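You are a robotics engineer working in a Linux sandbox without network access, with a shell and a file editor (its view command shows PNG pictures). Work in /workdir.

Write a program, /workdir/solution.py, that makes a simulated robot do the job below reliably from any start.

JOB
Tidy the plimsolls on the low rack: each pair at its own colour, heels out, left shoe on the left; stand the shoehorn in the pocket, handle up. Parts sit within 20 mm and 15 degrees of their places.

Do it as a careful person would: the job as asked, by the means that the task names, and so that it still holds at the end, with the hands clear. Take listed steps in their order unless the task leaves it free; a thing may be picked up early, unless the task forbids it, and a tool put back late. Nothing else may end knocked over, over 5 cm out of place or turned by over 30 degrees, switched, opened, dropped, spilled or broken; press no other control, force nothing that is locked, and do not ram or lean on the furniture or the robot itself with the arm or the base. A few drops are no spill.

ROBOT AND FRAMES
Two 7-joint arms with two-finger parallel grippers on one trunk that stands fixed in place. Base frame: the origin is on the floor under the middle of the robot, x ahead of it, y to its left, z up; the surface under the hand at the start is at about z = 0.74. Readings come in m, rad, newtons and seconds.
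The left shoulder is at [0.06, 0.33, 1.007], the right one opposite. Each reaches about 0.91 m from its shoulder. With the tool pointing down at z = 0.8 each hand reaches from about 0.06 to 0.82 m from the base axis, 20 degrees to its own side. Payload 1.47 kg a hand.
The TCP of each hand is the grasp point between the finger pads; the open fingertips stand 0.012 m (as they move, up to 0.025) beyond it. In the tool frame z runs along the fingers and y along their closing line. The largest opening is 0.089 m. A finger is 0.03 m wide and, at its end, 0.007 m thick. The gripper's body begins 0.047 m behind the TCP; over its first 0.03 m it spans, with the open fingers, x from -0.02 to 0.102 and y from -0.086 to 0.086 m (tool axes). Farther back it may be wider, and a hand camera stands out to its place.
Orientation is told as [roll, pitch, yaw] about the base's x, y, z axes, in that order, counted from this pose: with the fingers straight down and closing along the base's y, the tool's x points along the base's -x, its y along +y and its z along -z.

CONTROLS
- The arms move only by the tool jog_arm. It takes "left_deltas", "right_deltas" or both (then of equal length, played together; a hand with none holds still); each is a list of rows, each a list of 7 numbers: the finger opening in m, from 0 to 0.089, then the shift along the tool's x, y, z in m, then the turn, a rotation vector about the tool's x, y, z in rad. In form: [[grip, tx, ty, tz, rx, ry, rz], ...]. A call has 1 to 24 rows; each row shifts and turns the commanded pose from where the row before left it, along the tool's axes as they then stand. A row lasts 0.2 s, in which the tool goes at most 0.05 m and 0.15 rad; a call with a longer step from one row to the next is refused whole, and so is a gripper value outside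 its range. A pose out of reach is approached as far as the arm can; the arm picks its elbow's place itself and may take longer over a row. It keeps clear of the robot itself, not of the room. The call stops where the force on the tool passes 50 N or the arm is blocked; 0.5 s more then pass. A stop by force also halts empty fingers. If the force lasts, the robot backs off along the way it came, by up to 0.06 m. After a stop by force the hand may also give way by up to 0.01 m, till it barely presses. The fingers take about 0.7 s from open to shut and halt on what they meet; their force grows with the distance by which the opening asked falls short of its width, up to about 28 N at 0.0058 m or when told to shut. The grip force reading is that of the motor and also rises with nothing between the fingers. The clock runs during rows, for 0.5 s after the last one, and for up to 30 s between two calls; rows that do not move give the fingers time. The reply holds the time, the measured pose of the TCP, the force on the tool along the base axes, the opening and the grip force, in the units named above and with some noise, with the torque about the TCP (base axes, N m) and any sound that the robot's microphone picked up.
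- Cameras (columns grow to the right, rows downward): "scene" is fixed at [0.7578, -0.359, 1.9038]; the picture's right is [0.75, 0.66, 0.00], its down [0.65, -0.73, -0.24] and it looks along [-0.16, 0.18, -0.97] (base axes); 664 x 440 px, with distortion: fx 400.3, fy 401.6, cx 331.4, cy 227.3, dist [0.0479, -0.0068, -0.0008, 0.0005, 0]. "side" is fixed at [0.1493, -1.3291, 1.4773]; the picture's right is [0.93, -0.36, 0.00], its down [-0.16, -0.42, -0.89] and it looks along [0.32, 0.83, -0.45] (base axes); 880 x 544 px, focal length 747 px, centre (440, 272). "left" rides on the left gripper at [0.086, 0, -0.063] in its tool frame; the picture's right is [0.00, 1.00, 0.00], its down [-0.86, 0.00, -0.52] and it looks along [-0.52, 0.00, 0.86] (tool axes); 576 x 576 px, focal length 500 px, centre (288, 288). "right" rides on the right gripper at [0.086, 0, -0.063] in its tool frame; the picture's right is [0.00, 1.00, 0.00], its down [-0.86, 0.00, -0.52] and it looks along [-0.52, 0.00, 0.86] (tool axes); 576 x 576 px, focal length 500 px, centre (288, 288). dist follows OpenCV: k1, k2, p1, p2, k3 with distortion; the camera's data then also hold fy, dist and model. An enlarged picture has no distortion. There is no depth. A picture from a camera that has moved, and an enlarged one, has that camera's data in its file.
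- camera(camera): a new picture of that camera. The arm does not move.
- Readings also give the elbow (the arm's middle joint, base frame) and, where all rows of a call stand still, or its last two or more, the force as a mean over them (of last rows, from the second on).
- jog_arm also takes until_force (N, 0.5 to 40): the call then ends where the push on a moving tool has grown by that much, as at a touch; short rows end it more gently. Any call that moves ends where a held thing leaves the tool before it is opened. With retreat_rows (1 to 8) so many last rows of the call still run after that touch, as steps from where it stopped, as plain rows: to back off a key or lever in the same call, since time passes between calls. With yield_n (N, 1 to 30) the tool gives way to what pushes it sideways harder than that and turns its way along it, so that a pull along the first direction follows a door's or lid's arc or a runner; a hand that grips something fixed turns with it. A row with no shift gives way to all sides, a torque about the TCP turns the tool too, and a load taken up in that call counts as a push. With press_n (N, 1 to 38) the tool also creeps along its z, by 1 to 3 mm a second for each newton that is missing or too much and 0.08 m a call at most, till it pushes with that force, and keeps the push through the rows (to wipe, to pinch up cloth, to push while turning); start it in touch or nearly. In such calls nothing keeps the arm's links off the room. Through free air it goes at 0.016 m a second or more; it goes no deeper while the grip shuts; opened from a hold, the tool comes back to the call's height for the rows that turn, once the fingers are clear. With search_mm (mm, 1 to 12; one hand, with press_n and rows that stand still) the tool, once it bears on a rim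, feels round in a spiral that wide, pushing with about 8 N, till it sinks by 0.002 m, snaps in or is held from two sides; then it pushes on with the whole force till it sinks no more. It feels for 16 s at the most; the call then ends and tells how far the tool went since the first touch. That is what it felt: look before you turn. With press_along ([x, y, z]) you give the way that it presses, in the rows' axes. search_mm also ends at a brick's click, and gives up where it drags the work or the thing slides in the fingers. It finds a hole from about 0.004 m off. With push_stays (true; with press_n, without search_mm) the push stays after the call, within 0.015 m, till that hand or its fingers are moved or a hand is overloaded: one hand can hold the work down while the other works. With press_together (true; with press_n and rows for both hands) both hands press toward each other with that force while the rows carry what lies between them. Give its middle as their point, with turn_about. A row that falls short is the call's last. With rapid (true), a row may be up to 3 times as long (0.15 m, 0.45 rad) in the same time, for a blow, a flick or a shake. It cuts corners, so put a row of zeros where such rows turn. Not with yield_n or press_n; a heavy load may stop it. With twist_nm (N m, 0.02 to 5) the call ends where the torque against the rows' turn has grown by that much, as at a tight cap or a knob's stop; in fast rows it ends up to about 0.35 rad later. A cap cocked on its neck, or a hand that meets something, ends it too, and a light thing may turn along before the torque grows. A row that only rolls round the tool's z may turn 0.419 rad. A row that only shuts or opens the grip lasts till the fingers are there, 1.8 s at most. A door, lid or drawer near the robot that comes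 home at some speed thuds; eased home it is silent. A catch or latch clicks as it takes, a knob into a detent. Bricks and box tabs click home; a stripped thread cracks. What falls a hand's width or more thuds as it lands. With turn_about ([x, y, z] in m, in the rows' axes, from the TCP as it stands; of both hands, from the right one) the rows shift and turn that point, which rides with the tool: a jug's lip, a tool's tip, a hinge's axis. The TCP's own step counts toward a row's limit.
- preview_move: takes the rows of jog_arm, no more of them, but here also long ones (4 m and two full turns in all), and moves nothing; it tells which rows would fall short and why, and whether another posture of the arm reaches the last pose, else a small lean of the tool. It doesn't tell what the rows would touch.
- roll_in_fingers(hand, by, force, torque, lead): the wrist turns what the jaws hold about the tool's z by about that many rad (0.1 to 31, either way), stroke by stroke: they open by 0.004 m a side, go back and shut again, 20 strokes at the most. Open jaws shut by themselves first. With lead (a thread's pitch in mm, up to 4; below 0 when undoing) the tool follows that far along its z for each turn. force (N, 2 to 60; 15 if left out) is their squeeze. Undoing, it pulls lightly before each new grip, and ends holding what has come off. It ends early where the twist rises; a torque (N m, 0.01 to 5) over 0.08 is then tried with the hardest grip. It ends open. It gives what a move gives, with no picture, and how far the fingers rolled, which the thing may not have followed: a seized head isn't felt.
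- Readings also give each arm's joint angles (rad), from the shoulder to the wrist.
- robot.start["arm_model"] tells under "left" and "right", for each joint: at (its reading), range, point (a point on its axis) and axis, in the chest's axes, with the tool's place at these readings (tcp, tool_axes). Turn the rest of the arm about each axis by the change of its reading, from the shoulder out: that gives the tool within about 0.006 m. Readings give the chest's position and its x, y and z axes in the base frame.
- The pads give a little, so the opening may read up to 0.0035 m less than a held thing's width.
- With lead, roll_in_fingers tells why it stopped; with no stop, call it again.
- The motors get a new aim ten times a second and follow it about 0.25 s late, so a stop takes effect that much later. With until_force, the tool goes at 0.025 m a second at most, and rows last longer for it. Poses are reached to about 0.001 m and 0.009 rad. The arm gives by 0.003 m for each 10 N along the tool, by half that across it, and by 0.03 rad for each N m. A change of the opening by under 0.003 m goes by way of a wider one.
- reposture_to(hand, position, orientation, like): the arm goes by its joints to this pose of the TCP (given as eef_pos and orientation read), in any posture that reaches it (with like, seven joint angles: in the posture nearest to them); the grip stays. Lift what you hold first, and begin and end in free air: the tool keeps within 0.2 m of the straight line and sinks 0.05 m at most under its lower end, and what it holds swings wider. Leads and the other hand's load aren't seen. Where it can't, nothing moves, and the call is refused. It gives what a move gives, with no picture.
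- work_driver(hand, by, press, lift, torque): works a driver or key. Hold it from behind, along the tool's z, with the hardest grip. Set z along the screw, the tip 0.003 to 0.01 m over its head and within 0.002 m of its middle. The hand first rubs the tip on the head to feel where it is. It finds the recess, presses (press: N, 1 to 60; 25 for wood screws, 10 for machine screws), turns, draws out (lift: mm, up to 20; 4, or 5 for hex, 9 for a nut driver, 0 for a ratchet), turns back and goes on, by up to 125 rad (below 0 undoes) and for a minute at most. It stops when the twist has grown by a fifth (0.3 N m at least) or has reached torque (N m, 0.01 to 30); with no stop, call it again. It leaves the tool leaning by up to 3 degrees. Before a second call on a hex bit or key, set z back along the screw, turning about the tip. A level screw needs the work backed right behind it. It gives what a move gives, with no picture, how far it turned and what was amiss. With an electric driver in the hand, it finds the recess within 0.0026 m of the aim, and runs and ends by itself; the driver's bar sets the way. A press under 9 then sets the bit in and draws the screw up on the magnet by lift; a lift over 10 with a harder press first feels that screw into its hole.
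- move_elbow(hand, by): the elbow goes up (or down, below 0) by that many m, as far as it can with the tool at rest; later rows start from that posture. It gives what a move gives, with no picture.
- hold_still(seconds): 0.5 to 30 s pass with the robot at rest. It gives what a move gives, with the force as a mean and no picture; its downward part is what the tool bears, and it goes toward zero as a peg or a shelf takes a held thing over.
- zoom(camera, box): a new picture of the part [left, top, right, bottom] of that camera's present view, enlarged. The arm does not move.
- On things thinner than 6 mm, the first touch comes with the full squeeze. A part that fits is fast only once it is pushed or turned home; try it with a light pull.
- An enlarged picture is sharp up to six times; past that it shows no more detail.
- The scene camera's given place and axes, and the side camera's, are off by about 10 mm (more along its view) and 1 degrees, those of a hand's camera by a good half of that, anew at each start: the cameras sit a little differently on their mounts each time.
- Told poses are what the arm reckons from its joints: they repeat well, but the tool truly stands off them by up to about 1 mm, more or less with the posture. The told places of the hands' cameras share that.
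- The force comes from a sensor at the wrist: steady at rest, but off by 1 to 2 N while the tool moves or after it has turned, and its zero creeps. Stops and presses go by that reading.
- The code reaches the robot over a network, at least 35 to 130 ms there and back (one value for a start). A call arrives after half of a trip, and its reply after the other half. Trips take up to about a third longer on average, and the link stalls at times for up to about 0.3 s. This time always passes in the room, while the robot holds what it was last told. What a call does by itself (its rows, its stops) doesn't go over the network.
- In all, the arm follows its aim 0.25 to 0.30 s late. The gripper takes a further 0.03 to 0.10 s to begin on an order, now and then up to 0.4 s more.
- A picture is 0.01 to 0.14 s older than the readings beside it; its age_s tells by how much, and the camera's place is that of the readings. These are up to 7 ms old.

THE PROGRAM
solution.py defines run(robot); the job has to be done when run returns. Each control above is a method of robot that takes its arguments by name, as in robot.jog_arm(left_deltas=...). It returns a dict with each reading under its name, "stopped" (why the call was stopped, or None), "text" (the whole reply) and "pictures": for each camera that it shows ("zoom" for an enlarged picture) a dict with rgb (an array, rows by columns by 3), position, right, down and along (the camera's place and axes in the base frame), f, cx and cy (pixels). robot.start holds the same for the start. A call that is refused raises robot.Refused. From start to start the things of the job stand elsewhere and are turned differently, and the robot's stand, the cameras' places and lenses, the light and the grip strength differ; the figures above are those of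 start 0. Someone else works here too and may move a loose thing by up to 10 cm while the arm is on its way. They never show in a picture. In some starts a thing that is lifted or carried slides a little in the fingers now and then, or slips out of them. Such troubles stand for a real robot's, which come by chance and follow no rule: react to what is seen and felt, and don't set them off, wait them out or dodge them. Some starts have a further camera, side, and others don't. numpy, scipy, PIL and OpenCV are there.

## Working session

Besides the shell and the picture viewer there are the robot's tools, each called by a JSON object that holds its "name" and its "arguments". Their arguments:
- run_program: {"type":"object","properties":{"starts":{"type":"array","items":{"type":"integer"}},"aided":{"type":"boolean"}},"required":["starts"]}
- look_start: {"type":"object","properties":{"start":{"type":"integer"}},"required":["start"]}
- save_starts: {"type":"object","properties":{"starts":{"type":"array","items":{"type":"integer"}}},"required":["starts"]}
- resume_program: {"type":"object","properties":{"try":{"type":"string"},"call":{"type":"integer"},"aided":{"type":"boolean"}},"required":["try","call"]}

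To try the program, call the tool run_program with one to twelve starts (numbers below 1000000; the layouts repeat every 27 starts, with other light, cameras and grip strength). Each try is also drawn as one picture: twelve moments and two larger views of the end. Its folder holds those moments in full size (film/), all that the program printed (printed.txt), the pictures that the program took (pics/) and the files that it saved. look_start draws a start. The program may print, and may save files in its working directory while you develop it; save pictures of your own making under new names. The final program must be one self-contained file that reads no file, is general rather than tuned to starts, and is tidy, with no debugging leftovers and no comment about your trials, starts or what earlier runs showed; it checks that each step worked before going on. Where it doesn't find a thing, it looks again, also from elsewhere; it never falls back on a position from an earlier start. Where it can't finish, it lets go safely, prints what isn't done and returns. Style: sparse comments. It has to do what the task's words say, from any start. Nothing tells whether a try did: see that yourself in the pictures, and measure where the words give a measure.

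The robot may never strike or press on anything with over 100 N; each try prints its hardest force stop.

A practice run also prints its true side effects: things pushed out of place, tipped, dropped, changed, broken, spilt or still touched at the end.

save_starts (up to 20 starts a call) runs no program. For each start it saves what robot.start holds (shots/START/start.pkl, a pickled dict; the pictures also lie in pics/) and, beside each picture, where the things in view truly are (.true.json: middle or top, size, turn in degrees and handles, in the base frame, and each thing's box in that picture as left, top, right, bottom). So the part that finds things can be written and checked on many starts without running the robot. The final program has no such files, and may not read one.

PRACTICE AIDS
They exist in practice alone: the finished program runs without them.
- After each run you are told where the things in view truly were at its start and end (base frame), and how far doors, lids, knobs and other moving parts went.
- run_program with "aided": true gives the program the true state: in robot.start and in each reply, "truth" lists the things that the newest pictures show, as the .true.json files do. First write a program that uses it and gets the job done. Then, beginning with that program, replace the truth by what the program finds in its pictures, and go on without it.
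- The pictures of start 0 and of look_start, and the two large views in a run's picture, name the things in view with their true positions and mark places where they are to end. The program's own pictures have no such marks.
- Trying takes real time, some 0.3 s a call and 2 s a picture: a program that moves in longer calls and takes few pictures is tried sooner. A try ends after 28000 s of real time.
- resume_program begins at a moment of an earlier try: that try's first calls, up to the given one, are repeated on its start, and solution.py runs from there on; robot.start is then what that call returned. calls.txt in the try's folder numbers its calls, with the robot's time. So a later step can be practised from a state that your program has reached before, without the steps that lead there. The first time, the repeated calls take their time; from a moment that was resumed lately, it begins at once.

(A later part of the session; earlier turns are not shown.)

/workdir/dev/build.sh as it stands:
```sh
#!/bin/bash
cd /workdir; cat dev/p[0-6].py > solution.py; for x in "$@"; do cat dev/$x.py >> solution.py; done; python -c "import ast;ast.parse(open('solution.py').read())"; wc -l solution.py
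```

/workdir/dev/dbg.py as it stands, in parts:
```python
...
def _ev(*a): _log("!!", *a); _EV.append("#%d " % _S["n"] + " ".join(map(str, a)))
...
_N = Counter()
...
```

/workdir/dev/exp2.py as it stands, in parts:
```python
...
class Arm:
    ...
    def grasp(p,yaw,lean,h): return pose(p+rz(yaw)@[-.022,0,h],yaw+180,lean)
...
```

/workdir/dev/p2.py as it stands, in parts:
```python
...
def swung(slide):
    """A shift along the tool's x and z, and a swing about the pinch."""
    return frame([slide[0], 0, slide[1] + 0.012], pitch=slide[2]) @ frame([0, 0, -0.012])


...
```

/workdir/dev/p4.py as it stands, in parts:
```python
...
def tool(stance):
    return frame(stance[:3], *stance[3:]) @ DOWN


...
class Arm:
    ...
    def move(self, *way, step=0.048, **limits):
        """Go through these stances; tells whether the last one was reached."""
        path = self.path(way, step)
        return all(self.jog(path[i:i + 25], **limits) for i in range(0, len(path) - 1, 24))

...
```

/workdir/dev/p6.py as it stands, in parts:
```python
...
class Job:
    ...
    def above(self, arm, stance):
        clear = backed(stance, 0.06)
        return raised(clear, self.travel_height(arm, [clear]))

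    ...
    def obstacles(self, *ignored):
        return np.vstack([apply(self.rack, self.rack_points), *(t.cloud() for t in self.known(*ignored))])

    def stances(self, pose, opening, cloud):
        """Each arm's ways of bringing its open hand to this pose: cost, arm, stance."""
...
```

```bash
cd /workdir; grep -h '!!\|MOVE' runs/026_*/trace.txt | sed 's/  */ /g' | cut -c1-170
```

```text
 536 #69 !! find blue L plimsoll True askew [0.031 0.299 0.08 ] y0 t33 []
 612 #108 !! find blue R plimsoll False askew None []
 612 #108 MOVE blue L plimsoll left [ -0.014 -0. 0.044 180. 5. 0. ] cost 234 [0.031 0.299 0.08 ] y0 t33 -> [-0.19 0.3 0. ] y90 t0 real 728
 634 #119 !! slide blue L plimsoll [ 6.4 -6.9 -9.4]
 662 #137 !! find blue R plimsoll True askew [0.02 0.269 0.042] y-90 t57 []
 662 #137 MOVE blue R plimsoll left [ -0.014 -0.008 0.029 180. 5. 90. ] cost 307 [0.02 0.269 0.042] y-90 t57 -> [-0.193 -0. 0.019] y-90 t40 real 812
 700 #152 !! set blue R plimsoll True lost [ 0. -0.003 0.002] y0 t0 []
 718 #158 !! find blue R plimsoll True flat [-0.203 0.031 0. ] y-102 t0 []
 718 #158 MOVE blue L plimsoll left [ -0.014 0.003 0.042 180. 8. 0. ] cost 126 [-0.19 0.299 0. ] y90 t0 -> [-0.002 0.298 0.045] y0 t0 real 893
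 742 #174 MOVE blue R plimsoll left [ -0.014 -0.003 0.042 180. 8. 0. ] cost 135 [-0.203 0.031 0. ] y-102 t0 -> [-0.002 0.218 0.045] y0 t0 real 932
 768 #190 MOVE pink L plimsoll left [ -0.014 0.003 0.042 180. 8. 0. ] cost 97 [0.005 0.122 0.045] y1 t0 -> [-0.002 0.125 0.045] y0 t0 real 971
 788 #206 MOVE orange L plimsoll right [ -0.014 0.003 0.042 180. 8. 0. ] cost 141 [-0.002 -0.297 0.045] y180 t0 -> [-0.175 -0.15 0. ] y90 t0 real 1009
 820 #223 MOVE orange R plimsoll right [ -0.014 -0.003 0.042 180. 8. 0. ] cost 195 [ 0.002 -0.217 0.045] y179 t0 -> [-0.002 -0.298 0.045] y0 t0 real 1056
 847 #240 MOVE orange L plimsoll right [ -0.014 0.003 0.042 180. 8. 0. ] cost 135 [-0.174 -0.15 0. ] y91 t0 -> [-0.002 -0.218 0.045] y0 t0 real 1102
 885 #265 !! INSPECT False
 885 #265 MOVE green L plimsoll left [ -0.014 0.003 0.042 180. 8. 0. ] cost 109 [ 0.003 -0.04 0.045] y1 t0 -> [-0.002 -0.046 0.045] y0 t0 real 1155
 906 #281 MOVE yellow R plimsoll left [ -0.012 -0.005 0.045 180. 8. 8. ] cost 134 [0.001 0.411 0.045] y10 t0 -> [-0.002 0.39 0.045] y0 t0 real 1189
 929 #297 MOVE yellow L plimsoll left [ -0.014 -0.003 0.044 180. 5. 15. ] cost 396 [0.006 0.48 0.045] y9 t0 -> [-0.175 0.45 0. ] y-90 t0 real 1231
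 954 #313 MOVE yellow L plimsoll left [ -0.012 0.001 0.045 180. 8. 8. ] cost 203 [-0.174 0.451 0. ] y-88 t0 -> [-0.002 0.469 0.045] y0 t0 real 1269
 1006 #348 MOVE shoehorn right [ 0.058 0. 48. 0. ] cost 132 [-0.198 -0.406 0.007] y-79 t2 -> [-0.001 -0.547 0.103] y-90 t90 real 1339
```

```bash
cd /workdir; sed -n '/#137 MOVE/,/#152 /p' runs/026_start11750/trace.txt | sed 's/ j \[[^]]*\]//; s/  */ /g' | cut -c1-140;  sed -n '/#108 MOVE/,/#119 /p' runs/026_start11750/trace.txt | sed 's/ j \[[^]]*\]//; s/  */ /g' | cut -c1-140 | tail -7; head -3 runs/026_start11750/calls.txt; ls runs/026_start11750/pics | head -5
```

```text
 662 #137 MOVE blue R plimsoll left [ -0.014 -0.008 0.029 180. 5. 90. ] cost 307 [0.02 0.269 0.042] y-90 t57 -> [-0.193 -0. 0.019] y-90 t40 
 672 #139 jog_ l 24 [0.582 0.357 0.952] [107. 1. -29.] w 0.082 F [0.0, 0.3, 0.5] 
 674 #140 jog_ l 4 [0.58 0.357 0.944] [ 87. -1. -33.] w 0.082 F [-0.1, -0.1, 0.5] 
 674 #141 confirm blue R plimsoll True [] mid 0.67 max 0.67@84
 675 #142 jog_ l 3 [0.578 0.357 0.857] [ 87. -1. -33.] w 0.082 F [0.5, -0.2, 0.7] 
 679 #143 jog_ l 16 [0.611 0.356 0.805] [ 86. -1. -33.] w 0.082 F [0.0, 0.1, 0.0] 
 679 #144 confirm blue R plimsoll True [] mid 0.67 max 0.67@84
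 685 #145 jog_ l 1 [0.607 0.351 0.801] [ 87. -0. -32.] w 0.0408 F [-8.9, -5.4, -2.5] 
 687 #146 jog_ l 3 [0.579 0.358 0.856] [ 87. -1. -33.] w 0.0387 F [0.1, 0.4, -1.4] 
 692 #147 jog_ l 17 [0.338 0.092 0.946] [ 85. 3. -50.] w 0.038 F [0.0, 0.3, -0.9] 
 692 #148 slide blue R plimsoll [0. 0. 0.]
 694 #149 jog_ l 5 [0.385 0.091 0.854] [ 85. 3. -50.] w 0.038 F [0.1, 0.4, -0.8] 
 697 #150 jog_ l 16 [0.386 0.091 0.791] [ 85. 3. -50.] w 0.0376 F [0.2, 0.0, -1.2] stopped in row 15 (left hand): the force on the tool chan
 697 #150 lower True 2
 699 #151 jog_ l 1 [0.385 0.092 0.791] [ 85. 3. -50.] w 0.0816 F [-0.1, -0.2, -0.4] 
 700 #152 jog_ l 3 [0.339 0.093 0.83 ] [ 85. 3. -50.] w 0.0816 F [0.1, 0.4, -0.1] 
 622 #113 jog_ l 3 [0.568 0.379 0.91 ] [180. 39. 4.] w 0.068 F [-0.1, 0.4, -0.2] 
 626 #114 jog_ l 16 [0.567 0.377 0.849] [180. 38. 3.] w 0.068 F [0.0, 0.0, 0.1] 
 626 #115 confirm blue L plimsoll True [] mid 0.66 max 0.66@84
 629 #116 jog_ l 1 [0.565 0.376 0.85 ] [180. 38. 3.] w 0.0308 F [-4.7, -1.2, 3.7] 
 630 #117 jog_ l 3 [0.567 0.38 0.908] [179. 38. 3.] w 0.0308 F [0.2, 0.5, -0.7] 
 634 #118 jog_ l 16 [0.381 0.364 0.997] [-91. 5. 0.] w 0.0308 F [0.0, 0.0, -1.5] 
 634 #119 !! slide blue L plimsoll [ 6.4 -6.9 -9.4]
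1 0.2 s camera
2 3.4 s jog_arm
3 6.9 s jog_arm
293_scene.json
293_scene.png
295_scene.json
295_scene.png
297_left.json
```

```bash
cd /workdir; cat > dev/x3.py <<'EOF'


_pu = Job.pick_up
def _pick(j, m):
    if m.thing is j.horn or not m.thing.flat or _RN.random() > 0.45: return _pu(j, m)
    for a in _RN.permutation([-55, -45, -35, -22, 20, 32, 42]):
        pose = tool(m.pick) @ np.linalg.inv(swung([0, 0, a]))
        s = [s for _, same, s in j.stances(pose, m.grasp.opening, j.obstacles(m.thing)) if same is m.arm and abs(s[3] - m.pick[3]) < 90]
        if s:
            _ev("SWING", a); _N["swing"] += 1
            r = _pu(j, m._replace(pick=s[0]))
            if r: m.arm.move(j.above(m.arm, s[0])); m.thing.grip = np.linalg.inv(m.grasp.settled)
            return r
    return _pu(j, m)
Job.pick_up = _pick
EOF
dev/build.sh dbg x3
```

```text
1663 solution.py
```

{"name": "run_program", "arguments": {"starts": [11750,13460,15550,14980], "aided": true}}

```text
start 11750: the program ran to its end; ended at 769 s after 433 calls; force stops 0; side effects: none; picture: runs/027_start11750/film.png
truly, at the start (base frame, m): low plimsoll rack middle [0.573, 0.062, 0.806], turned -91.0 degrees; yellow plimsoll middle [0.57, 0.199, 0.819], turned 1.0 degrees; yellow plimsoll middle [0.559, -0.317, 0.819], turned 178.0 degrees; blue plimsoll middle [0.565, 0.293, 0.819], turned 178.0 degrees; blue plimsoll middle [0.569, 0.371, 0.819], turned 177.0 degrees; pink plimsoll middle [0.569, 0.545, 0.819], turned -178.0 degrees; pink plimsoll middle [0.565, -0.051, 0.819], turned -2.0 degrees; green plimsoll middle [0.557, -0.395, 0.819], turned -179.0 degrees; green plimsoll middle [0.575, 0.465, 0.819], turned 1.0 degrees; orange plimsoll middle [0.56, -0.223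, 0.819], turned 179.0 degrees; orange plimsoll middle [0.563, -0.145, 0.819], turned 177.0 degrees; white plimsoll middle [0.565, 0.029, 0.818], turned 178.0 degrees; white plimsoll middle [0.569, 0.121, 0.819], turned -3.0 degrees; shoehorn middle [0.363, -0.328, 0.747], turned -80.0 degrees
truly, at the end (base frame, m): low plimsoll rack middle [0.573, 0.062, 0.806], turned -91.0 degrees; yellow plimsoll middle [0.572, 0.546, 0.819], turned 1.0 degrees; yellow plimsoll middle [0.571, 0.465, 0.819], turned -2.0 degrees; blue plimsoll middle [0.57, 0.373, 0.819], turned 1.0 degrees; blue plimsoll middle [0.568, 0.292, 0.819], turned -2.0 degrees; pink plimsoll middle [0.57, 0.198, 0.819], turned -3.0 degrees; pink plimsoll middle [0.566, 0.12, 0.819], turned -2.0 degrees; green plimsoll middle [0.564, 0.031, 0.819], turned 0.0 degrees; green plimsoll middle [0.563, -0.051, 0.819], turned -2.0 degrees; orange plimsoll middle [0.562, -0.143, 0.819], turned 0.0 degrees; orange plimsoll middle [0.56, -0.223, 0.819], turned -2.0 degrees; white plimsoll middle [0.565, -0.316, 0.818], turned -1.0 degrees; white plimsoll middle [0.559, -0.397, 0.819], turned -1.0 degrees; shoehorn middle [0.556, -0.47, 0.839], turned -93.0 degrees
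All plimsolls and the shoehorn are in place.
{'moves': 18, 'straighten': 7, 'swing': 5} real 1045 events 21

start 13460: the program ran to its end; ended at 1040 s after 586 calls; force stops 0; side effects: none; picture: runs/027_start13460/film.png
truly, at the start (base frame, m): low plimsoll rack middle [0.582, 0.01, 0.806], turned -92.0 degrees; yellow plimsoll middle [0.582, 0.147, 0.819], turned -1.0 degrees; yellow plimsoll middle [0.559, -0.369, 0.819], turned 177.0 degrees; blue plimsoll middle [0.58, 0.241, 0.819], turned 177.0 degrees; blue plimsoll middle [0.586, 0.319, 0.819], turned 175.0 degrees; pink plimsoll middle [0.59, 0.493, 0.819], turned -180.0 degrees; pink plimsoll middle [0.571, -0.103, 0.819], turned -4.0 degrees; green plimsoll middle [0.556, -0.446, 0.819], turned -180.0 degrees; green plimsoll middle [0.593, 0.413, 0.819], turned -1.0 degrees; orange plimsoll middle [0.562, -0.274, 0.819], turned 178.0 degrees; orange plimsoll middle [0.567, -0.197, 0.819], turned 176.0 degrees; white plimsoll middle [0.573, -0.023, 0.818], turned 177.0 degrees; white plimsoll middle [0.58, 0.069, 0.819], turned -4.0 degrees; shoehorn middle [0.37, -0.181, 0.747], turned -98.0 degrees
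truly, at the end (base frame, m): low plimsoll rack middle [0.582, 0.01, 0.806], turned -92.0 degrees; yellow plimsoll middle [0.594, 0.495, 0.819], turned -1.0 degrees; yellow plimsoll middle [0.593, 0.414, 0.819], turned -2.0 degrees; blue plimsoll middle [0.586, 0.32, 0.819], turned -1.0 degrees; blue plimsoll middle [0.585, 0.24, 0.819], turned -3.0 degrees; pink plimsoll middle [0.581, 0.148, 0.819], turned -2.0 degrees; pink plimsoll middle [0.577, 0.071, 0.819], turned -2.0 degrees; green plimsoll middle [0.573, -0.02, 0.819], turned -1.0 degrees; green plimsoll middle [0.569, -0.103, 0.819], turned -4.0 degrees; orange plimsoll middle [0.57, -0.196, 0.819], turned -2.0 degrees; orange plimsoll middle [0.563, -0.273, 0.819], turned -4.0 degrees; white plimsoll middle [0.559, -0.367, 0.818], turned -1.0 degrees; white plimsoll middle [0.556, -0.45, 0.819], turned -3.0 degrees; shoehorn middle [0.556, -0.522, 0.839], turned -90.0 degrees
All plimsolls and the shoehorn are in place.
{'straighten': 5, 'moves': 23, 'swing': 10} real 1388 events 69

start 15550: the program ran to its end; ended at 919 s after 530 calls; force stops 0; side effects: none; picture: runs/027_start15550/film.png
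truly, at the start (base frame, m): low plimsoll rack middle [0.594, -0.126, 0.806], turned 90.0 degrees; yellow plimsoll middle [0.599, -0.263, 0.819], turned -179.0 degrees; yellow plimsoll middle [0.603, 0.253, 0.819], turned -1.0 degrees; blue plimsoll middle [0.605, -0.357, 0.819], turned -1.0 degrees; blue plimsoll middle [0.602, -0.435, 0.819], turned -2.0 degrees; pink plimsoll middle [0.604, -0.609, 0.819], turned 2.0 degrees; pink plimsoll middle [0.601, -0.013, 0.819], turned 178.0 degrees; green plimsoll middle [0.604, 0.331, 0.819], turned 2.0 degrees; green plimsoll middle [0.598, -0.529, 0.819], turned -178.0 degrees; orange plimsoll middle [0.604, 0.159, 0.819], turned 0.0 degrees; orange plimsoll middle [0.601, 0.081, 0.819], turned -2.0 degrees; white plimsoll middle [0.602, -0.093, 0.818], turned -1.0 degrees; white plimsoll middle [0.599, -0.185, 0.819], turned 178.0 degrees; shoehorn middle [0.397, -0.277, 0.747], turned -97.0 degrees
truly, at the end (base frame, m): low plimsoll rack middle [0.594, -0.126, 0.806], turned 90.0 degrees; yellow plimsoll middle [0.602, -0.611, 0.819], turned -178.0 degrees; yellow plimsoll middle [0.601, -0.531, 0.819], turned 180.0 degrees; blue plimsoll middle [0.601, -0.436, 0.819], turned -179.0 degrees; blue plimsoll middle [0.603, -0.357, 0.819], turned 179.0 degrees; pink plimsoll middle [0.602, -0.261, 0.819], turned -180.0 degrees; pink plimsoll middle [0.603, -0.183, 0.819], turned 177.0 degrees; green plimsoll middle [0.603, -0.091, 0.819], turned -178.0 degrees; green plimsoll middle [0.604, -0.013, 0.819], turned 179.0 degrees; orange plimsoll middle [0.602, 0.08, 0.819], turned -180.0 degrees; orange plimsoll middle [0.602, 0.159, 0.819], turned 179.0 degrees; white plimsoll middle [0.603, 0.255, 0.818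], turned -178.0 degrees; white plimsoll middle [0.601, 0.334, 0.819], turned 178.0 degrees; shoehorn middle [0.601, 0.407, 0.839], turned 98.0 degrees
All plimsolls and the shoehorn are in place.
{'moves': 23, 'swing': 5, 'straighten': 11} real 1249 events 31

start 14980: the program ran to its end; ended at 907 s after 524 calls; force stops 1, the hardest at 50 N; side effects: none; picture: runs/027_start14980/film.png
truly, at the start (base frame, m): low plimsoll rack middle [0.681, 0.129, 0.806], turned -90.0 degrees; yellow plimsoll middle [0.675, 0.266, 0.819], turned 2.0 degrees; yellow plimsoll middle [0.676, -0.25, 0.819], turned 179.0 degrees; blue plimsoll middle [0.668, 0.36, 0.819], turned 180.0 degrees; blue plimsoll middle [0.671, 0.438, 0.819], turned 178.0 degrees; pink plimsoll middle [0.667, 0.612, 0.819], turned -177.0 degrees; pink plimsoll middle [0.675, 0.016, 0.819], turned -1.0 degrees; green plimsoll middle [0.676, -0.328, 0.819], turned -177.0 degrees; green plimsoll middle [0.674, 0.532, 0.819], turned 2.0 degrees; orange plimsoll middle [0.674, -0.156, 0.819], turned -180.0 degrees; orange plimsoll middle [0.676, -0.078, 0.819], turned 178.0 degrees; white plimsoll middle [0.674, 0.096, 0.818], turned 179.0 degrees; white plimsoll middle [0.676, 0.188, 0.819], turned -2.0 degrees; shoehorn middle [0.506, -0.148, 0.747], turned -82.0 degrees
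truly, at the end (base frame, m): low plimsoll rack middle [0.681, 0.129, 0.806], turned -90.0 degrees; yellow plimsoll middle [0.671, 0.613, 0.819], turned 2.0 degrees; yellow plimsoll middle [0.671, 0.534, 0.819], turned -1.0 degrees; blue plimsoll middle [0.671, 0.44, 0.819], turned 2.0 degrees; blue plimsoll middle [0.672, 0.36, 0.819], turned -1.0 degrees; pink plimsoll middle [0.67, 0.263, 0.819], turned 1.0 degrees; pink plimsoll middle [0.673, 0.187, 0.819], turned -1.0 degrees; green plimsoll middle [0.677, 0.097, 0.819], turned 1.0 degrees; green plimsoll middle [0.675, 0.016, 0.819], turned -2.0 degrees; orange plimsoll middle [0.676, -0.076, 0.819], turned 1.0 degrees; orange plimsoll middle [0.675, -0.159, 0.819], turned -3.0 degrees; white plimsoll middle [0.679, -0.249, 0.818], turned 1.0 degrees; white plimsoll middle [0.674, -0.331, 0.819], turned -1.0 degrees; shoehorn middle [0.683, -0.404, 0.839], turned -88.0 degrees
All plimsolls and the shoehorn are in place.
{'moves': 25, 'straighten': 4, 'swing': 10} real 1238 events 39
```

```bash
cd /workdir; for d in runs/027_*; do echo $d; grep -h '!!' $d/trace.txt | sed 's/  */ /g; s/ plimsoll//; s/^ *[0-9]* //; s/!! //' | cut -c1-100; done
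```

```text
runs/027_start11750
#54 SWING 32
#65 slide white L [ 0.1 7.7 35.7]
#154 SWING -22
#164 slide yellow L [ 2.4 -2.5 -23.8]
#171 SWING 42
#185 lower False 20
#188 slide pink L [ 3.5 -1.4 36.5]
#194 set pink L False [-0.17 -0.13 -0.045] y90 t0 88.0 t0 d[ 1. 0. -4.]
#198 find yellow L True flat [-0.175 0.248 0. ] y-90 t0 91.0 t0 d[-1. -0. -4.]
#202 find blue L True flat [-0.005 0.218 0.045] y179 t0 78.0 t0 d[-1. 1. -4.]
#208 find pink R True flat [-0.002 0.045 0.045] y-0 t0 -2.0 t0 d[-0. 1. -4.]
#214 find green L True flat [-0.004 -0.044 0.045] y1 t0 y0.0 t0 d[-1. -1. -4.]
#217 SWING -35
#227 slide pink L [ 2.2 -2. -37.5]
#303 SWING 42
#316 lower False 39
#318 set orange L True lost [ 0.001 -0. 0.039] y0 t0 2 d[ 3. 8. -131.]
#322 find green L True flat [-0.002 -0.043 0.045] y2 t0 y0.0 t0 d[ 0. -0. -4.]
#326 find green R True flat [-0.001 -0.125 0.045] y-1 t0 -2.0 t0 d[ 2. 2. -4.]
#330 find orange L True flat [-0.173 -0.113 0. ] y90 t0 88.0 t0 d[ 2. 1. -4.]
#334 find orange R True flat [ 0. -0.218 0.045] y179 t0 77.0 t0 d[ 0. 1. -4.]
runs/027_start13460
#38 SWING 42
#43 confirm yellow R False true [0.559, -0.369, 0.819] y177.0 t0 d[-0. -1. -4.] mid 0.38 max 0.43@83
#44 pick failed yellow R
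#50 find yellow R True flat [-0.001 -0.391 0.045] y179 t0 77.0 t0 d[-1. -0. -4.]
#77 slide white L [ 2.3 -8.5 -12.7]
#79 lower False 28
#82 slide white L [ 2.9 -11.2 -16.1]
#84 lower False 34
#86 set white L True lost [ 0.001 -0.001 0.034] y0 t0 1 d[ -2. 1. -188.]
#86 set white L False lost [-0.174 -0.06 -0.011] y-90 t0 1 d[ -2. 1. -188.]
#90 find green L True flat [-0.002 -0.47 0.045] y-178 t0 80.0 t0 d[-1. 0. -4.]
#94 find orange L True flat [-0.002 -0.298 0.045] y-179 t0 78.0 t0 d[-0. 0. -4.]
#98 find orange R True flat [ 0.001 -0.22 0.045] y178 t0 76.0 t0 d[ 1. -1. -4.]
#104 find white L True flat [-0.173 -0.464 0. ] y-89 t0 91.0 t0 d[-1. 0. -3.]
#127 SWING 20
#137 slide green L [ 4.7 7.3 26.1]
#160 SWING -22
#170 slide pink R [ 1.3 -0.1 -21.5]
#194 SWING -35
#204 slide yellow R [ -0.5 0.4 -35. ]
#229 SWING 32
#240 slide pink L [-5.4 -1.3 28.5]
#242 lower False 26
#245 slide pink L [-3.2 -3.3 22.6]
#251 set pink L False [-0.17 -0.073 -0.045] y89 t0 87.0 t0 d[ 1. 0. -4.]
#255 find blue L True flat [-0.005 0.22 0.045] y-180 t0 77.0 t0 d[ 0. 2. -4.]
#259 find pink R True flat [-0.002 0.05 0.045] y0 t0 -2.0 t0 d[ 1. 2. -4.]
#263 find green L True flat [-0.003 -0.042 0.045] y2 t0 -1.0 t0 d[-1. -1. -4.]
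#264 SWING 32
#276 lower False 32
#281 lower False 23
#283 set pink L True lost [ 0.001 -0.001 0.023] y-0 t0 0 d[-175. 7. -25.]
#283 set pink L False lost [-0.174 -0.077 -0.022] y-90 t0 0 d[-175. 7. -25.]
#287 find blue L True flat [-0.005 0.219 0.045] y180 t0 77.0 t0 d[-0. 2. -4.]
#291 find pink L True flat [-0.176 0.036 0. ] y-86 t0 90.0 t0 d[-3. 1. -4.]
#295 find pink R True flat [-0.001 0.05 0.045] y-0 t0 -2.0 t0 d[ 1. 2. -4.]
#299 find green L True flat [-0.003 -0.042 0.045] y1 t0 -1.0 t0 d[-0. -0. -4.]
#317 SWING 32
#329 lower False 19
#334 lower False 34
#336 set pink L True lost [ 0.001 -0. 0.034] y0 t0 0 d[-170. 60. -15.]
#336 set pink L False lost [-0.173 -0.025 -0.011] y90 t0 0 d[-170. 60. -15.]
#342 find blue L True flat [-0.005 0.22 0.045] y-180 t0 77.0 t0 d[ 0. 2. -4.]
#346 find blue R True flat [-0.003 0.296 0.045] y176 t0 75.0 t0 d[-0. -1. -4.]
#350 find pink L True flat [-0.178 0.132 0. ] y86 t0 86.0 t0 d[-1. 1. -4.]
#354 find pink R True flat [-0.002 0.05 0.045] y0 t0 -2.0 t0 d[ 0. 2. -4.]
#358 find green L True flat [-0.003 -0.043 0.045] y2 t0 -1.0 t0 d[-1. -1. -4.]
#375 SWING 32
#387 lower False 33
#389 set blue L True lost [-0.001 -0. 0.033] y0 t0 2 d[ -1. -5. -135.]
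#393 find yellow R True flat [-0. 0.393 0.045] y-1 t0 -2.0 t0 d[ 0. 1. -4.]
#397 find blue L True flat [-0.175 0.229 0. ] y-90 t0 92.0 t0 d[-1. 1. -4.]
#401 find blue R True flat [-0.003 0.296 0.045] y176 t0 75.0 t0 d[-1. -1. -4.]
#405 find pink L True flat [-0.001 0.128 0.045] y-0 t0 -2.0 t0 d[ 1. 1. -4.]
#406 SWING 20
#416 slide blue R [ 2.7 8.3 26.3]
#483 slide orange L [ 5.5 -14. -18.8]
#485 lower False 36
#488 slide orange L [ 3.8 -7.5 -10.6]
#490 lower False 20
#492 set orange L True lost [ 0.001 -0. 0.02 ] y0 t0 3 d[ -0. -0. -207.]
#492 set orange L False lost [-0.173 -0.232 -0.025] y-90 t0 3 d[ -0. -0. -207.]
#496 find green R True flat [-0.003 -0.126 0.045] y-3 t0 -4.0 t0 d[-0. -0. -4.]
#500 find orange L True flat [-0.174 -0.457 0. ] y-89 t0 92.0 t0 d[-2. -1. -4.]
#504 find orange R True flat [-0.002 -0.296 0.045] y-2 t0 -4.0 t0 d[-0. 0. -4.]
#508 find white L True flat [-0.003 -0.392 0.045] y2 t0 -1.0 t0 d[-1. -3. -3.]
#512 find white R True flat [-0.002 -0.473 0.045] y-0 t0 -3.0 t0 d[-1. 1. -4.]
#519 SWING 20
#529 slide orange L [-1.1 2.7 15.7]
runs/027_start14980
#38 SWING 42
#43 confirm yellow R False true [0.676, -0.25, 0.819] y179.0 t0 d[-1. -1. -4.] mid 0.33 max 0.46@162
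#44 pick failed yellow R
#48 find yellow R True flat [ 0. -0.393 0.045] y179 t0 79.0 t0 d[-1. -2. -4.]
#86 SWING -22
#96 slide white L [ -1.9 -3.4 -21.8]
#103 SWING 20
#115 slide green L [-1. 5.3 22.5]
#140 SWING -22
#151 slide white R [ -5. 1.3 -18.3]
#175 SWING 20
#185 slide green R [ 1.1 -0.1 19.4]
#192 SWING 20
#197 confirm yellow R False true [0.542, 0.136, 0.774] y89.0 t0 d[-43. -44. -4.] mid 0.18 max 0.30@1
#198 pick failed yellow R
#202 find yellow R True flat [-0.133 -0.007 0. ] y88 t0 88.0 t0 d[-1. 1. -4.]
#209 STOP stopped in row 1 (left hand): the force on the tool passed its limit at 50 N (the readings
#219 SWING 42
#231 lower False 23
#236 lower False 40
#238 set yellow R True lost [ 0. -0. 0.04] y-0 t0 1 d[ -7. -3. -181.]
#238 set yellow R False lost [-0.173 -0.091 -0.005] y-90 t0 1 d[ -7. -3. -181.]
#244 find yellow R True flat [-0.175 0.261 0. ] y-84 t0 84.0 t0 d[-0. 0. -4.]
#248 find blue L True flat [-0.006 0.217 0.045] y179 t0 80.0 t0 d[-0. -0. -4.]
#252 find blue R True flat [-0.004 0.296 0.045] y177 t0 78.0 t0 d[-1. -1. -4.]
#256 find pink L True flat [-0.007 0.468 0.045] y-178 t0 77.0 t0 d[-1. -1. -4.]
#339 SWING 20
#351 lower False 20
#360 set blue R False [-0.173 -0.219 -0.045] y-90 t0 90.0 t0 d[ 0. 9. -4.]
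#364 find yellow R True flat [-0.002 0.392 0.045] y-2 t0 -1.0 t0 d[ 1. 1. -4.]
#368 find blue L True flat [-0.176 0.249 0. ] y91 t0 91.0 t0 d[ 0. -0. -4.]
#372 find pink L True flat [-0.005 0.122 0.045] y1 t0 y1.0 t0 d[-1. -0. -4.]
#376 find pink R True flat [-0.002 0.045 0.045] y-0 t0 -1.0 t0 d[ 0. 0. -4.]
#393 SWING -35
#403 slide blue R [ -1.5 1. -32.3]
#428 SWING 32
#433 confirm orange R False true [0.676, -0.078, 0.819] y178.0 t0 d[-1. -2. -4.] mid 0.45 max 0.45@8
#434 pick failed orange R
#438 find orange R True flat [ 0. -0.22 0.045] y178 t0 78.0 t0 d[-1. -1. -4.]
runs/027_start15550
#70 SWING -22
#81 slide green L [ 0.8 -0.9 -21.5]
#83 lower False 25
#85 short ['row 3 (row 3: the arm is stretched; short by 0.017 m and 0.0 rad)']
#86 short ['row 1 (row 1: the arm is stretched; short by 0.012 m and 0.0 rad)']
#90 slide green L [ 0.7 -2.6 -17.5]
#96 set green L False [ 0.202 -0.303 -0.045] y-90 t0 90.0 t0 d[ 5. -1. -4.]
#102 find yellow L True flat [-0.001 -0.124 0.045] y-179 t0 79.0 t0 d[-1. 1. -4.]
#108 find yellow R True flat [-0.2 0.101 0. ] y-90 t0 91.0 t0 d[ 1. 0. -4.]
#114 find pink R True flat [0.001 0.125 0.045] y178 t0 78.0 t0 d[-1. -1. -4.]
#120 find white R True flat [-0.001 -0.048 0.045] y176 t0 78.0 t0 d[-1. -3. -4.]
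#123 SWING -35
#133 slide green L [ 3. -1.9 -34.1]
#135 lower False 23
#138 slide green L [ 0.2 -2.4 -23.5]
#144 set green L False [ 0.199 -0.304 -0.045] y-91 t0 89.0 t0 d[ 2. -1. -4.]
#148 find yellow L True flat [-0.001 -0.124 0.045] y-178 t0 79.0 t0 d[-0. 1. -4.]
#152 find yellow R True flat [-0.201 0.1 0. ] y-90 t0 91.0 t0 d[ 0. -1. -4.]
#156 find pink R True flat [0. 0.126 0.045] y179 t0 78.0 t0 d[-1. -1. -4.]
#160 find white R True flat [-0.001 -0.045 0.045] y180 t0 78.0 t0 d[-1. 1. -4.]
#245 SWING 32
#257 lower False 32
#260 slide yellow R [-0.7 -0.2 26.6]
#266 set yellow R False [ 0.203 0.011 -0.045] y89 t0 92.0 t0 d[ 1. -0. -4.]
#270 find blue R True flat [ 0.002 -0.297 0.045] y-2 t0 -2.0 t0 d[ 0. 1. -4.]
#276 find pink L True flat [ 0.005 -0.471 0.045] y3 t0 y2.0 t0 d[ 1. -1. -4.]
#277 SWING 32
#283 pick failed yellow R
#287 find yellow R True flat [-0.184 -0.451 0. ] y-93 t0 93.0 t0 d[ 1. -1. -4.]
#288 SWING 20
#298 slide yellow R [-0.2 2.4 20.6]
```

```bash
cd /workdir; sed -n '/#200 /,/#222 /p' runs/027_start14980/trace.txt | cut -c1-330; wc -l dev/p*.py
```

```text
   80 dev/p0.py
  159 dev/p1.py
  307 dev/p2.py
  137 dev/p3.py
  175 dev/p4.py
   55 dev/p5.py
  660 dev/p6.py
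 1573 total
```

```bash
cd /workdir; cat dev/p3.py dev/p4.py dev/p5.py
```

```text
# ---------------------------------------------------------------- the rack
# Its frame lies on the table under the middle of the bars, with x toward the board of cards.

BARS = 0.045
BOARD = 0.100
CARD_PITCH = 0.172
CARD_LETTER = np.array([0.0332, 0.109])  # size and height
POCKET = np.array([0.0, -0.5487, 0.075])
POCKET_FLOOR = 0.011
HOOP = np.array([0.527, 0.119])  # distance from the middle and height
SLOTS = {"L": 0.0395, "R": -0.0395}


def card_middle(index):
    return (2.5 - index) * CARD_PITCH


def rack_cloud():
    along = np.arange(-0.535, 0.536, 0.005)
    arc = np.radians(np.arange(0, 181, 3))
    parts = [grid([0.100, 0.106], along[3:-3], [0.06, 0.08, 0.1, 0.115, 0.132]),
             grid([-0.093, -0.068, -0.024, 0.021, 0.065], along, [0.045]),
             grid(np.arange(-0.093, 0.104, 0.005), [-0.535, -0.52, 0.52, 0.535], [0.025, 0.049]),
             grid(np.arange(-0.024, 0.025, 0.004), [-0.0115, 0.0115], [-0.04, -0.02, 0]) + POCKET]
    for end, (out, side) in itertools.product((-HOOP[0], HOOP[0]), ((0.0065, 0), (0, 0.0065), (0, -0.0065))):
        parts.append(np.stack([0.005 + (0.092 + out) * np.cos(arc), end + side + 0 * arc,
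                               0.047 + (HOOP[1] - 0.047 + out) * np.sin(arc)], -1))
    return np.vstack(parts)


def rough_rack(view):
    """The row of shoes as seen from afar; x points away from the robot."""
    xs, ys = np.arange(0.1, 1.1, 0.01), np.arange(-1.1, 1.1, 0.01)
    found = []
    for yaw in range(-30, 31):
        pixels = view.pixels(apply(frame(yaw=yaw), grid(xs, ys, [TABLE + 0.07]))).reshape(len(xs), -1, 2)
        flat = {name: np.float32(sample(view.maps[name], pixels, 0)) / 255 for name in (*COLOURS, "red")}
        inner = {name: cv2.boxFilter(m, -1, (105, 19), normalize=False) for name, m in flat.items()}
        outer = cv2.boxFilter(flat["red"], -1, (125, 29), normalize=False) - inner["red"]
        score = sum(np.minimum(inner[c] / 60, 1) for c in COLOURS) / 6 + outer / 1630 - inner["red"] / 1995
        i, j = np.unravel_index(score.argmax(), score.shape)
        found.append((score.max(), frame(yaw=yaw) @ frame([xs[i], ys[j], TABLE])))
    return max(found, key=lambda f: f[0])


def letter_level(view, letter):
    """The height of a letter on a card or on a shoe that stands on the rack, else None."""
    at = view.on_plane(letter.at + np.outer([0.5, -0.5], letter.span[:, 0]), UP * (TABLE + CARD_LETTER[1]))
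    size = norm(at[0] - at[1]) / CARD_LETTER[0]
    if abs(size - 1) < 0.15 and letter.paper in COLOURS:
        return CARD_LETTER[1]
    if 0.45 < size < 0.62 and letter.paper == "white":
        return BARS + LABELS[letter.side][0, 2]
    return None


def landmarks(views):
    """Sightings of the letters, grouped by letter."""
    groups = {}
    for view in views:
        for letter in view.letters:
            level = letter_level(view, letter)
            if level:
                colour = letter.paper if level == CARD_LETTER[1] else letter.around
                groups.setdefault((level, colour, letter.side), []).append((view, letter))
    return groups


def calibrate(views):
    """The camera offset with which all views agree on where the letters are, or None."""
    groups = {key: seen for key, seen in landmarks(views).items() if len(seen) > 1}
    if sum(map(len, groups.values())) < 16:
        return None

    def scatter(x):
        for view in views:
            view.remount(x[:6])
        out = [x * [0.02, 0.02, 0.02, 0.015, 0.015, 0.015, 0.3]]
        for (level, _, _), seen in groups.items():
            spots = np.array([view.on_plane(letter.at, UP * (TABLE + level + x[6])) for view, letter in seen])
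            out.append(np.ravel(spots - np.roll(spots, 1, 0)))
        return np.concatenate(out)

    x = least_squares(scatter, np.zeros(7), loss="soft_l1", f_scale=0.001, x_scale=0.01).x
    x = least_squares(scatter, x, loss="cauchy", f_scale=0.0007, x_scale=0.01).x
    return x[:6] if np.percentile(abs(scatter(x)), 80) < 0.0015 else None


def read_cards(views, order=None):
    """The rack's pose and the colours of its cards from left to right, or None."""
    seen = [(view.on_plane(letter.at + np.outer([0, 0.5, -0.5], letter.span[:, 0]), UP * (TABLE + level)),
             colour, side)
            for (level, colour, side), group in landmarks(views).items() if level == CARD_LETTER[1]
            for view, letter in group]
    needed = 4 if order else len(COLOURS)
    if len({colour for _, colour, _ in seen}) < needed:
        return None
    leftward = unit(np.median([at[2] - at[1] for at, _, _ in seen], 0))
    order = order or sorted(COLOURS, key=lambda c: -np.median([at[0] @ leftward for at, k, _ in seen if k == c]))
    spots = np.array([at[0] for at, _, _ in seen])
    places = np.array([[BOARD, card_middle(order.index(colour)) + SLOTS[side], 0] for _, colour, side in seen])

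    def errors(x):
        return (apply(frame([x[0], x[1], TABLE], x[2]), places) - spots)[:, :2].ravel()

    x = least_squares(errors, [*spots.mean(0)[:2], heading(leftward) - 90]).x
    x = least_squares(errors, x, loss="soft_l1", f_scale=0.001).x
    fitting = [colour for (_, colour, _), error in zip(seen, norm(errors(x).reshape(-1, 2))) if error < 0.006]
    if len(set(fitting)) < needed or len(fitting) < 0.75 * len(seen):
        return None
    return frame([x[0], x[1], TABLE], x[2]), order


def find_pocket(view, rack, expected):
    """The middle of the pocket's dark rim, in the rack's frame, or None."""
    shifts = grid(np.arange(-0.012, 0.012, 0.0005), np.arange(-0.008, 0.008, 0.0005), [0])
    outward = np.sign(expected[1])

    def darkness(grow):
        rim = np.vstack([grid(np.linspace(-0.02, 0.02, 12), [outward * (0.0115 + grow)], [0]),
                         grid([-0.0235 - grow, 0.0235 + grow], outward * np.linspace(-0.002, 0.009, 6), [0])])
        pixels = view.pixels(apply(rack, expected + shifts[:, None] + rim))
        return 1 - sample(view.maps["red"], pixels).mean(1) / 255

    contrast = darkness(-0.0007) + darkness(-0.002) - darkness(0.0007) - darkness(0.002)
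    return expected + shifts[contrast.argmax()] if contrast.max() > 1 else None


def purple_patches(view, site):
    """Middles of patches on the table that may be the shoehorn."""
    xs, ys = np.arange(-0.35, 0.15, 0.004), np.arange(-0.8, 0.8, 0.004)
    flat = sample(view.maps["purple"], view.pixels(apply(site, grid(xs, ys, [0.008]))).reshape(len(xs), -1, 2), 0)
    _, _, boxes, middles = cv2.connectedComponentsWithStats(np.uint8(flat > 150))
    return [apply(site, [xs[int(row)], ys[int(column)], 0.008])
            for box, (column, row) in zip(boxes[1:], middles[1:]) if 50 < box[4] < 450]


# ---------------------------------------------------------------- the arms
# A stance is [x, y, z, yaw, pitch, roll] of a tool; its yaw is unwrapped as the wrist is wound.

DOWN = np.diag([-1.0, 1.0, -1.0, 1.0])
LENS = np.array([0.086, 0.0, -0.063])
GAZE = np.array([-0.517, 0.0, 0.856])
WIDE = 0.089
STRETCH = 0.635


class Slipped(Exception):
    """The held thing has left the hand."""


def tool(stance):
    return frame(stance[:3], *stance[3:]) @ DOWN


def stance_of(pose, yaw_near=0):
    yaw, pitch, roll = Rotation.from_matrix((pose @ DOWN)[:3, :3]).as_euler("ZYX", degrees=True)
    return np.array([*pose[:3, 3], yaw_near + wrap(yaw - yaw_near), pitch, roll])


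def shifted(stance, by):
    return stance + np.r_[by, 0, 0, 0]


def raised(stance, height):
    return shifted(stance, UP * max(height - stance[2], 0))


def way_out(pose):
    """The steepest direction that keeps the fingers in their own planes."""
    return unit(UP - pose[2, 1] * pose[:3, 1])


def backed(stance, distance):
    return shifted(stance, distance * way_out(tool(stance)))


def hand_boxes(opening):
    """Boxes round the +y half of the fingers, their links, the camera and the wrist, in the tool's frame."""
    tip, y = np.interp(opening, [0.032, 0.068, WIDE], [0.0246, 0.019, 0.012]), opening / 2
    knuckle = 0.0555 + 0.355 * opening
    return np.array([[[-0.0155, y, tip - 0.040], [0.0155, y + 0.007, tip]],
                     [[-0.009, y, tip - 0.040], [0.009, y + 0.0125, tip - 0.010]],
                     [[-0.016, y - 0.002, tip - 0.052], [0.016, y + 0.020, tip - 0.040]],
                     [[-0.016, y, tip - 0.066], [0.016, knuckle - 0.012, tip - 0.052]],
                     [[-0.020, 0, -0.080], [0.020, knuckle, tip - 0.066]],
                     [[0, 0, -0.130], [0.104, 0.045, -0.055]],
                     [[-0.060, 0, -0.320], [0.060, 0.055, -0.080]]])


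def hand_corners(pose, opening):
    boxes = hand_boxes(opening)
    corners = np.where(grid(*[[0, 1]] * 3), boxes[:, 1:], boxes[:, :1]).reshape(-1, 3)
    return apply(pose, np.vstack([corners, corners * [1, -1, 1]]))


def box_gaps(boxes, points):
    points = np.where([False, True, False], abs(points), points)[:, None]
    return np.maximum(boxes[:, 0] - points, points - boxes[:, 1]).max(2).min(1)


def hand_gap(pose, opening, cloud):
    points = local(pose, cloud)
    near = (abs(points[:, 1]) < 0.11) & (abs(points[:, 0]) < 0.12) & (points[:, 2] < 0.04)
    return box_gaps(hand_boxes(opening), points[near]).min(initial=0.02)


def steps_between(a, b, step):
    d = b - a
    count = int(np.ceil(max(1, norm(d[:3]) / step, np.radians(norm(d[3:5]) + abs(d[5])) / 0.145)))
    return list(np.linspace(a, b, count + 1)[1:])


class Arm:
    def __init__(self, robot, name):
        self.robot, self.name = robot, name
        self.side = 1 if name == "left" else -1
        self.shoulder = np.array([0.06, 0.33 * self.side, 1.007])
        self.rest = np.array([0.30, 0.50 * self.side, 1.06])
        self.mount = np.zeros(6)
        self.opening = WIDE
        self.held = self.view = None
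        self.read(robot.start)

    def read(self, reply):
        self.joints = np.array(reply[self.name + "_joint angles"])
        self.width = reply[self.name + "_width"]
        stance = np.r_[reply[self.name + "_eef_pos"], np.degrees(reply[self.name + "_orientation"])[::-1]]
        self.stance = stance_of(tool(stance), self.azimuth(tool(stance)) + 180 + self.side * np.degrees(self.joints[6]))

    def wrist(self, pose):
        return pose[:3, 3] - 0.247 * pose[:3, 2] - self.shoulder

    def azimuth(self, pose):
        return heading(self.wrist(pose))

    def stretch(self, pose):
        wrist = self.wrist(pose) @ pose[:3, :3]
        return np.hypot(wrist[2], norm(wrist[:2]) - 0.076)

    def windings(self, pose):
        """The stances in which the last joint can give this pose, each with a cost."""
        for twist in (90, 270):
            stance = stance_of(pose, self.azimuth(pose) + twist)
            wound = stance[3] - self.azimuth(pose) - 180
            excess = max(abs(wound) - 175, 0) * (1 if wound * self.side < 0 else 2)
            if excess < 25 and (wound < 0) == (twist < 180):
                yield 4 * excess, stance

    def rows(self, path):
        poses = [tool(stance) for stance in path]
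        moves = [np.linalg.inv(a) @ b for a, b in zip(poses, poses[1:])]
        return {self.name + "_deltas": [[self.opening, *m[:3, 3].tolist(),
                                         *Rotation.from_matrix(m[:3, :3]).as_rotvec().tolist()] for m in moves]}

    def path(self, way, step):
        path = [self.stance]
        for stance in way:
            path += steps_between(path[-1], stance, step)
        return path

    def jog(self, path, **limits):
        reply = self.robot.jog_arm(**self.rows(path), **limits)
        self.read(reply)
        if self.held and ("left the tool" in (reply["stopped"] or "") or self.width < 0.004):
            raise Slipped
        return not reply["stopped"] and within(tool(self.stance), tool(path[-1]), 0.008, 3)

    def move(self, *way, step=0.048, **limits):
        """Go through these stances; tells whether the last one was reached."""
        path = self.path(way, step)
        return all(self.jog(path[i:i + 25], **limits) for i in range(0, len(path) - 1, 24))

    def can_move(self, way):
        path = self.path(way, 0.048)
        picks = np.unique(np.linspace(0, len(path) - 1, 25).round().astype(int))
        try:
            reply = self.robot.preview_move(**self.rows([path[i] for i in picks]))
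        except self.robot.Refused:
            return True
        return not any("fall short" in key for key in reply)

    def fingers(self, opening, rows=1):
        self.opening = float(opening)
        self.jog([self.stance] * (rows + 1))

    def look(self):
        self.view = View(self.robot.camera(camera=self.name)["pictures"][self.name], self.mount)
        return self.view

    def sees(self, view, points):
        """Which points show in its picture, past the fingers."""
        hand, fingers = tool(self.stance), hand_boxes(self.width)[:4]
        sights = np.linspace(local(hand, points), local(hand, view.at), 20)
        return view.shows(points, 10) & np.all([box_gaps(fingers, s) > 0.002 for s in sights], 0)

    def cramped(self):
        return abs(self.joints[2]) > 0.9

    def straighten(self):
        """Take the resting place with the elbow upright."""
        azimuth = heading(self.rest - self.shoulder)
        wound = np.clip(self.joints[6], -2.2, 2.2)
        yaw = np.radians(wrap(azimuth + 180 + self.side * np.degrees(wound)))
        try:
            self.read(self.robot.reposture_to(
                hand=self.name, position=self.rest.tolist(), orientation=[0.0, 0.0, float(yaw)],
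                like=[-float(np.radians(abs(azimuth))), -0.4, 0.0, 2.2, 0.0, 1.35, float(wound)]))
        except self.robot.Refused:
            self.read(self.robot.move_elbow(hand=self.name, by=0.2))


# ---------------------------------------------------------------- grasps

Grasp = namedtuple("Grasp", "key cost opening pose settled")
Move = namedtuple("Move", "cost thing arm grasp pick place goal")


def shoe_grasp(cost, opening, at, yaw, lean, roll):
    """A pinch round `at`; squeezed, the shoe settles with its sides or its sole nearly flat on a pad."""
    def pose(angle):
        return frame(at, roll=angle) @ frame(yaw=yaw, pitch=lean) @ DOWN
    square = 90 * round(roll / 90)
    return Grasp((*at, yaw, lean, roll), cost, opening, pose(roll), pose(np.clip(roll, square - 13, square + 13)))


def horn_grasp(cost, opening, x, yaw, lean, roll):
    height = 0.024 * np.cos(np.radians(lean)) + 0.0155 * np.sin(np.radians(abs(lean))) - 0.0055

    def pose(angle):
        return frame(roll=angle) @ frame([x, 0, height], yaw, lean) @ DOWN
    square = 90 * round(roll / 90)
    return Grasp((x, yaw, lean, roll), cost, opening, pose(roll), pose((roll + square) / 2))


def final_grasps(thing):
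    """Grasps with which a thing that lies flat can go straight to its place."""
    if isinstance(thing, Horn):
        return [horn_grasp(4 * abs(lean - 48), opening, 0.058, 0, lean, 0)
                for lean, opening in ((48, 0.04), (54, 0.034), (42, 0.034))]
    y = 0.0025 if thing.side == "L" else -0.0025
    holds = [(0, 0.064, (-0.014, y, 0.042), 0), (60, 0.060, (-0.003, y, 0.052), 0),
             (30, 0.060, (-0.012, y - 0.002, 0.045), 8), (30, 0.060, (-0.012, y + 0.002, 0.045), -8)]
    return [shoe_grasp(cost + 3 * abs(lean - 8), opening, at, 180, lean, roll)
            for lean in (8, 0, 18, -8, 28, -16) for cost, opening, at, roll in holds]


def any_grasps(thing):
    """Grasps with which a thing can be brought to the table, however it lies."""
    if isinstance(thing, Horn):
        return [horn_grasp(abs(lean) + 4 * abs(skew) + yaw / 6 + 1000 * (x - 0.032), 0.029 if skew else 0.036,
                           x, yaw, lean, square + skew)
                for x in (0.032, 0.055) for yaw in (0, 180) for lean in (0, 25, -25, 50)
                for square in (0, 90, 180, 270) for skew in (0, 12, -12, 22, -22, 35, -35)]
    grasps = final_grasps(thing) if thing.flat else []
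    for roll, x, yaw, lean in itertools.product(range(-180, 180, 15), (-0.014, -0.045), (180, 0), (5, 30, -20)):
        skew = abs(roll - 90 * round(roll / 90))
        cost = 100 + 3 * skew + abs(roll) + 40 * (yaw == 0) + 60 * (x < -0.02) + abs(lean)
        if abs(roll) <= 30:
            at = x, -0.012 * np.sin(np.radians(roll)), 0.044
            grasps.append(shoe_grasp(cost, 0.068 + skew / 4000, at, yaw, lean, roll))
        elif skew <= 30:
            at = x, -0.008 * np.sin(np.radians(roll)), 0.029
            grasps.append(shoe_grasp(cost, 0.082, at, yaw, lean, roll))
    return grasps
```

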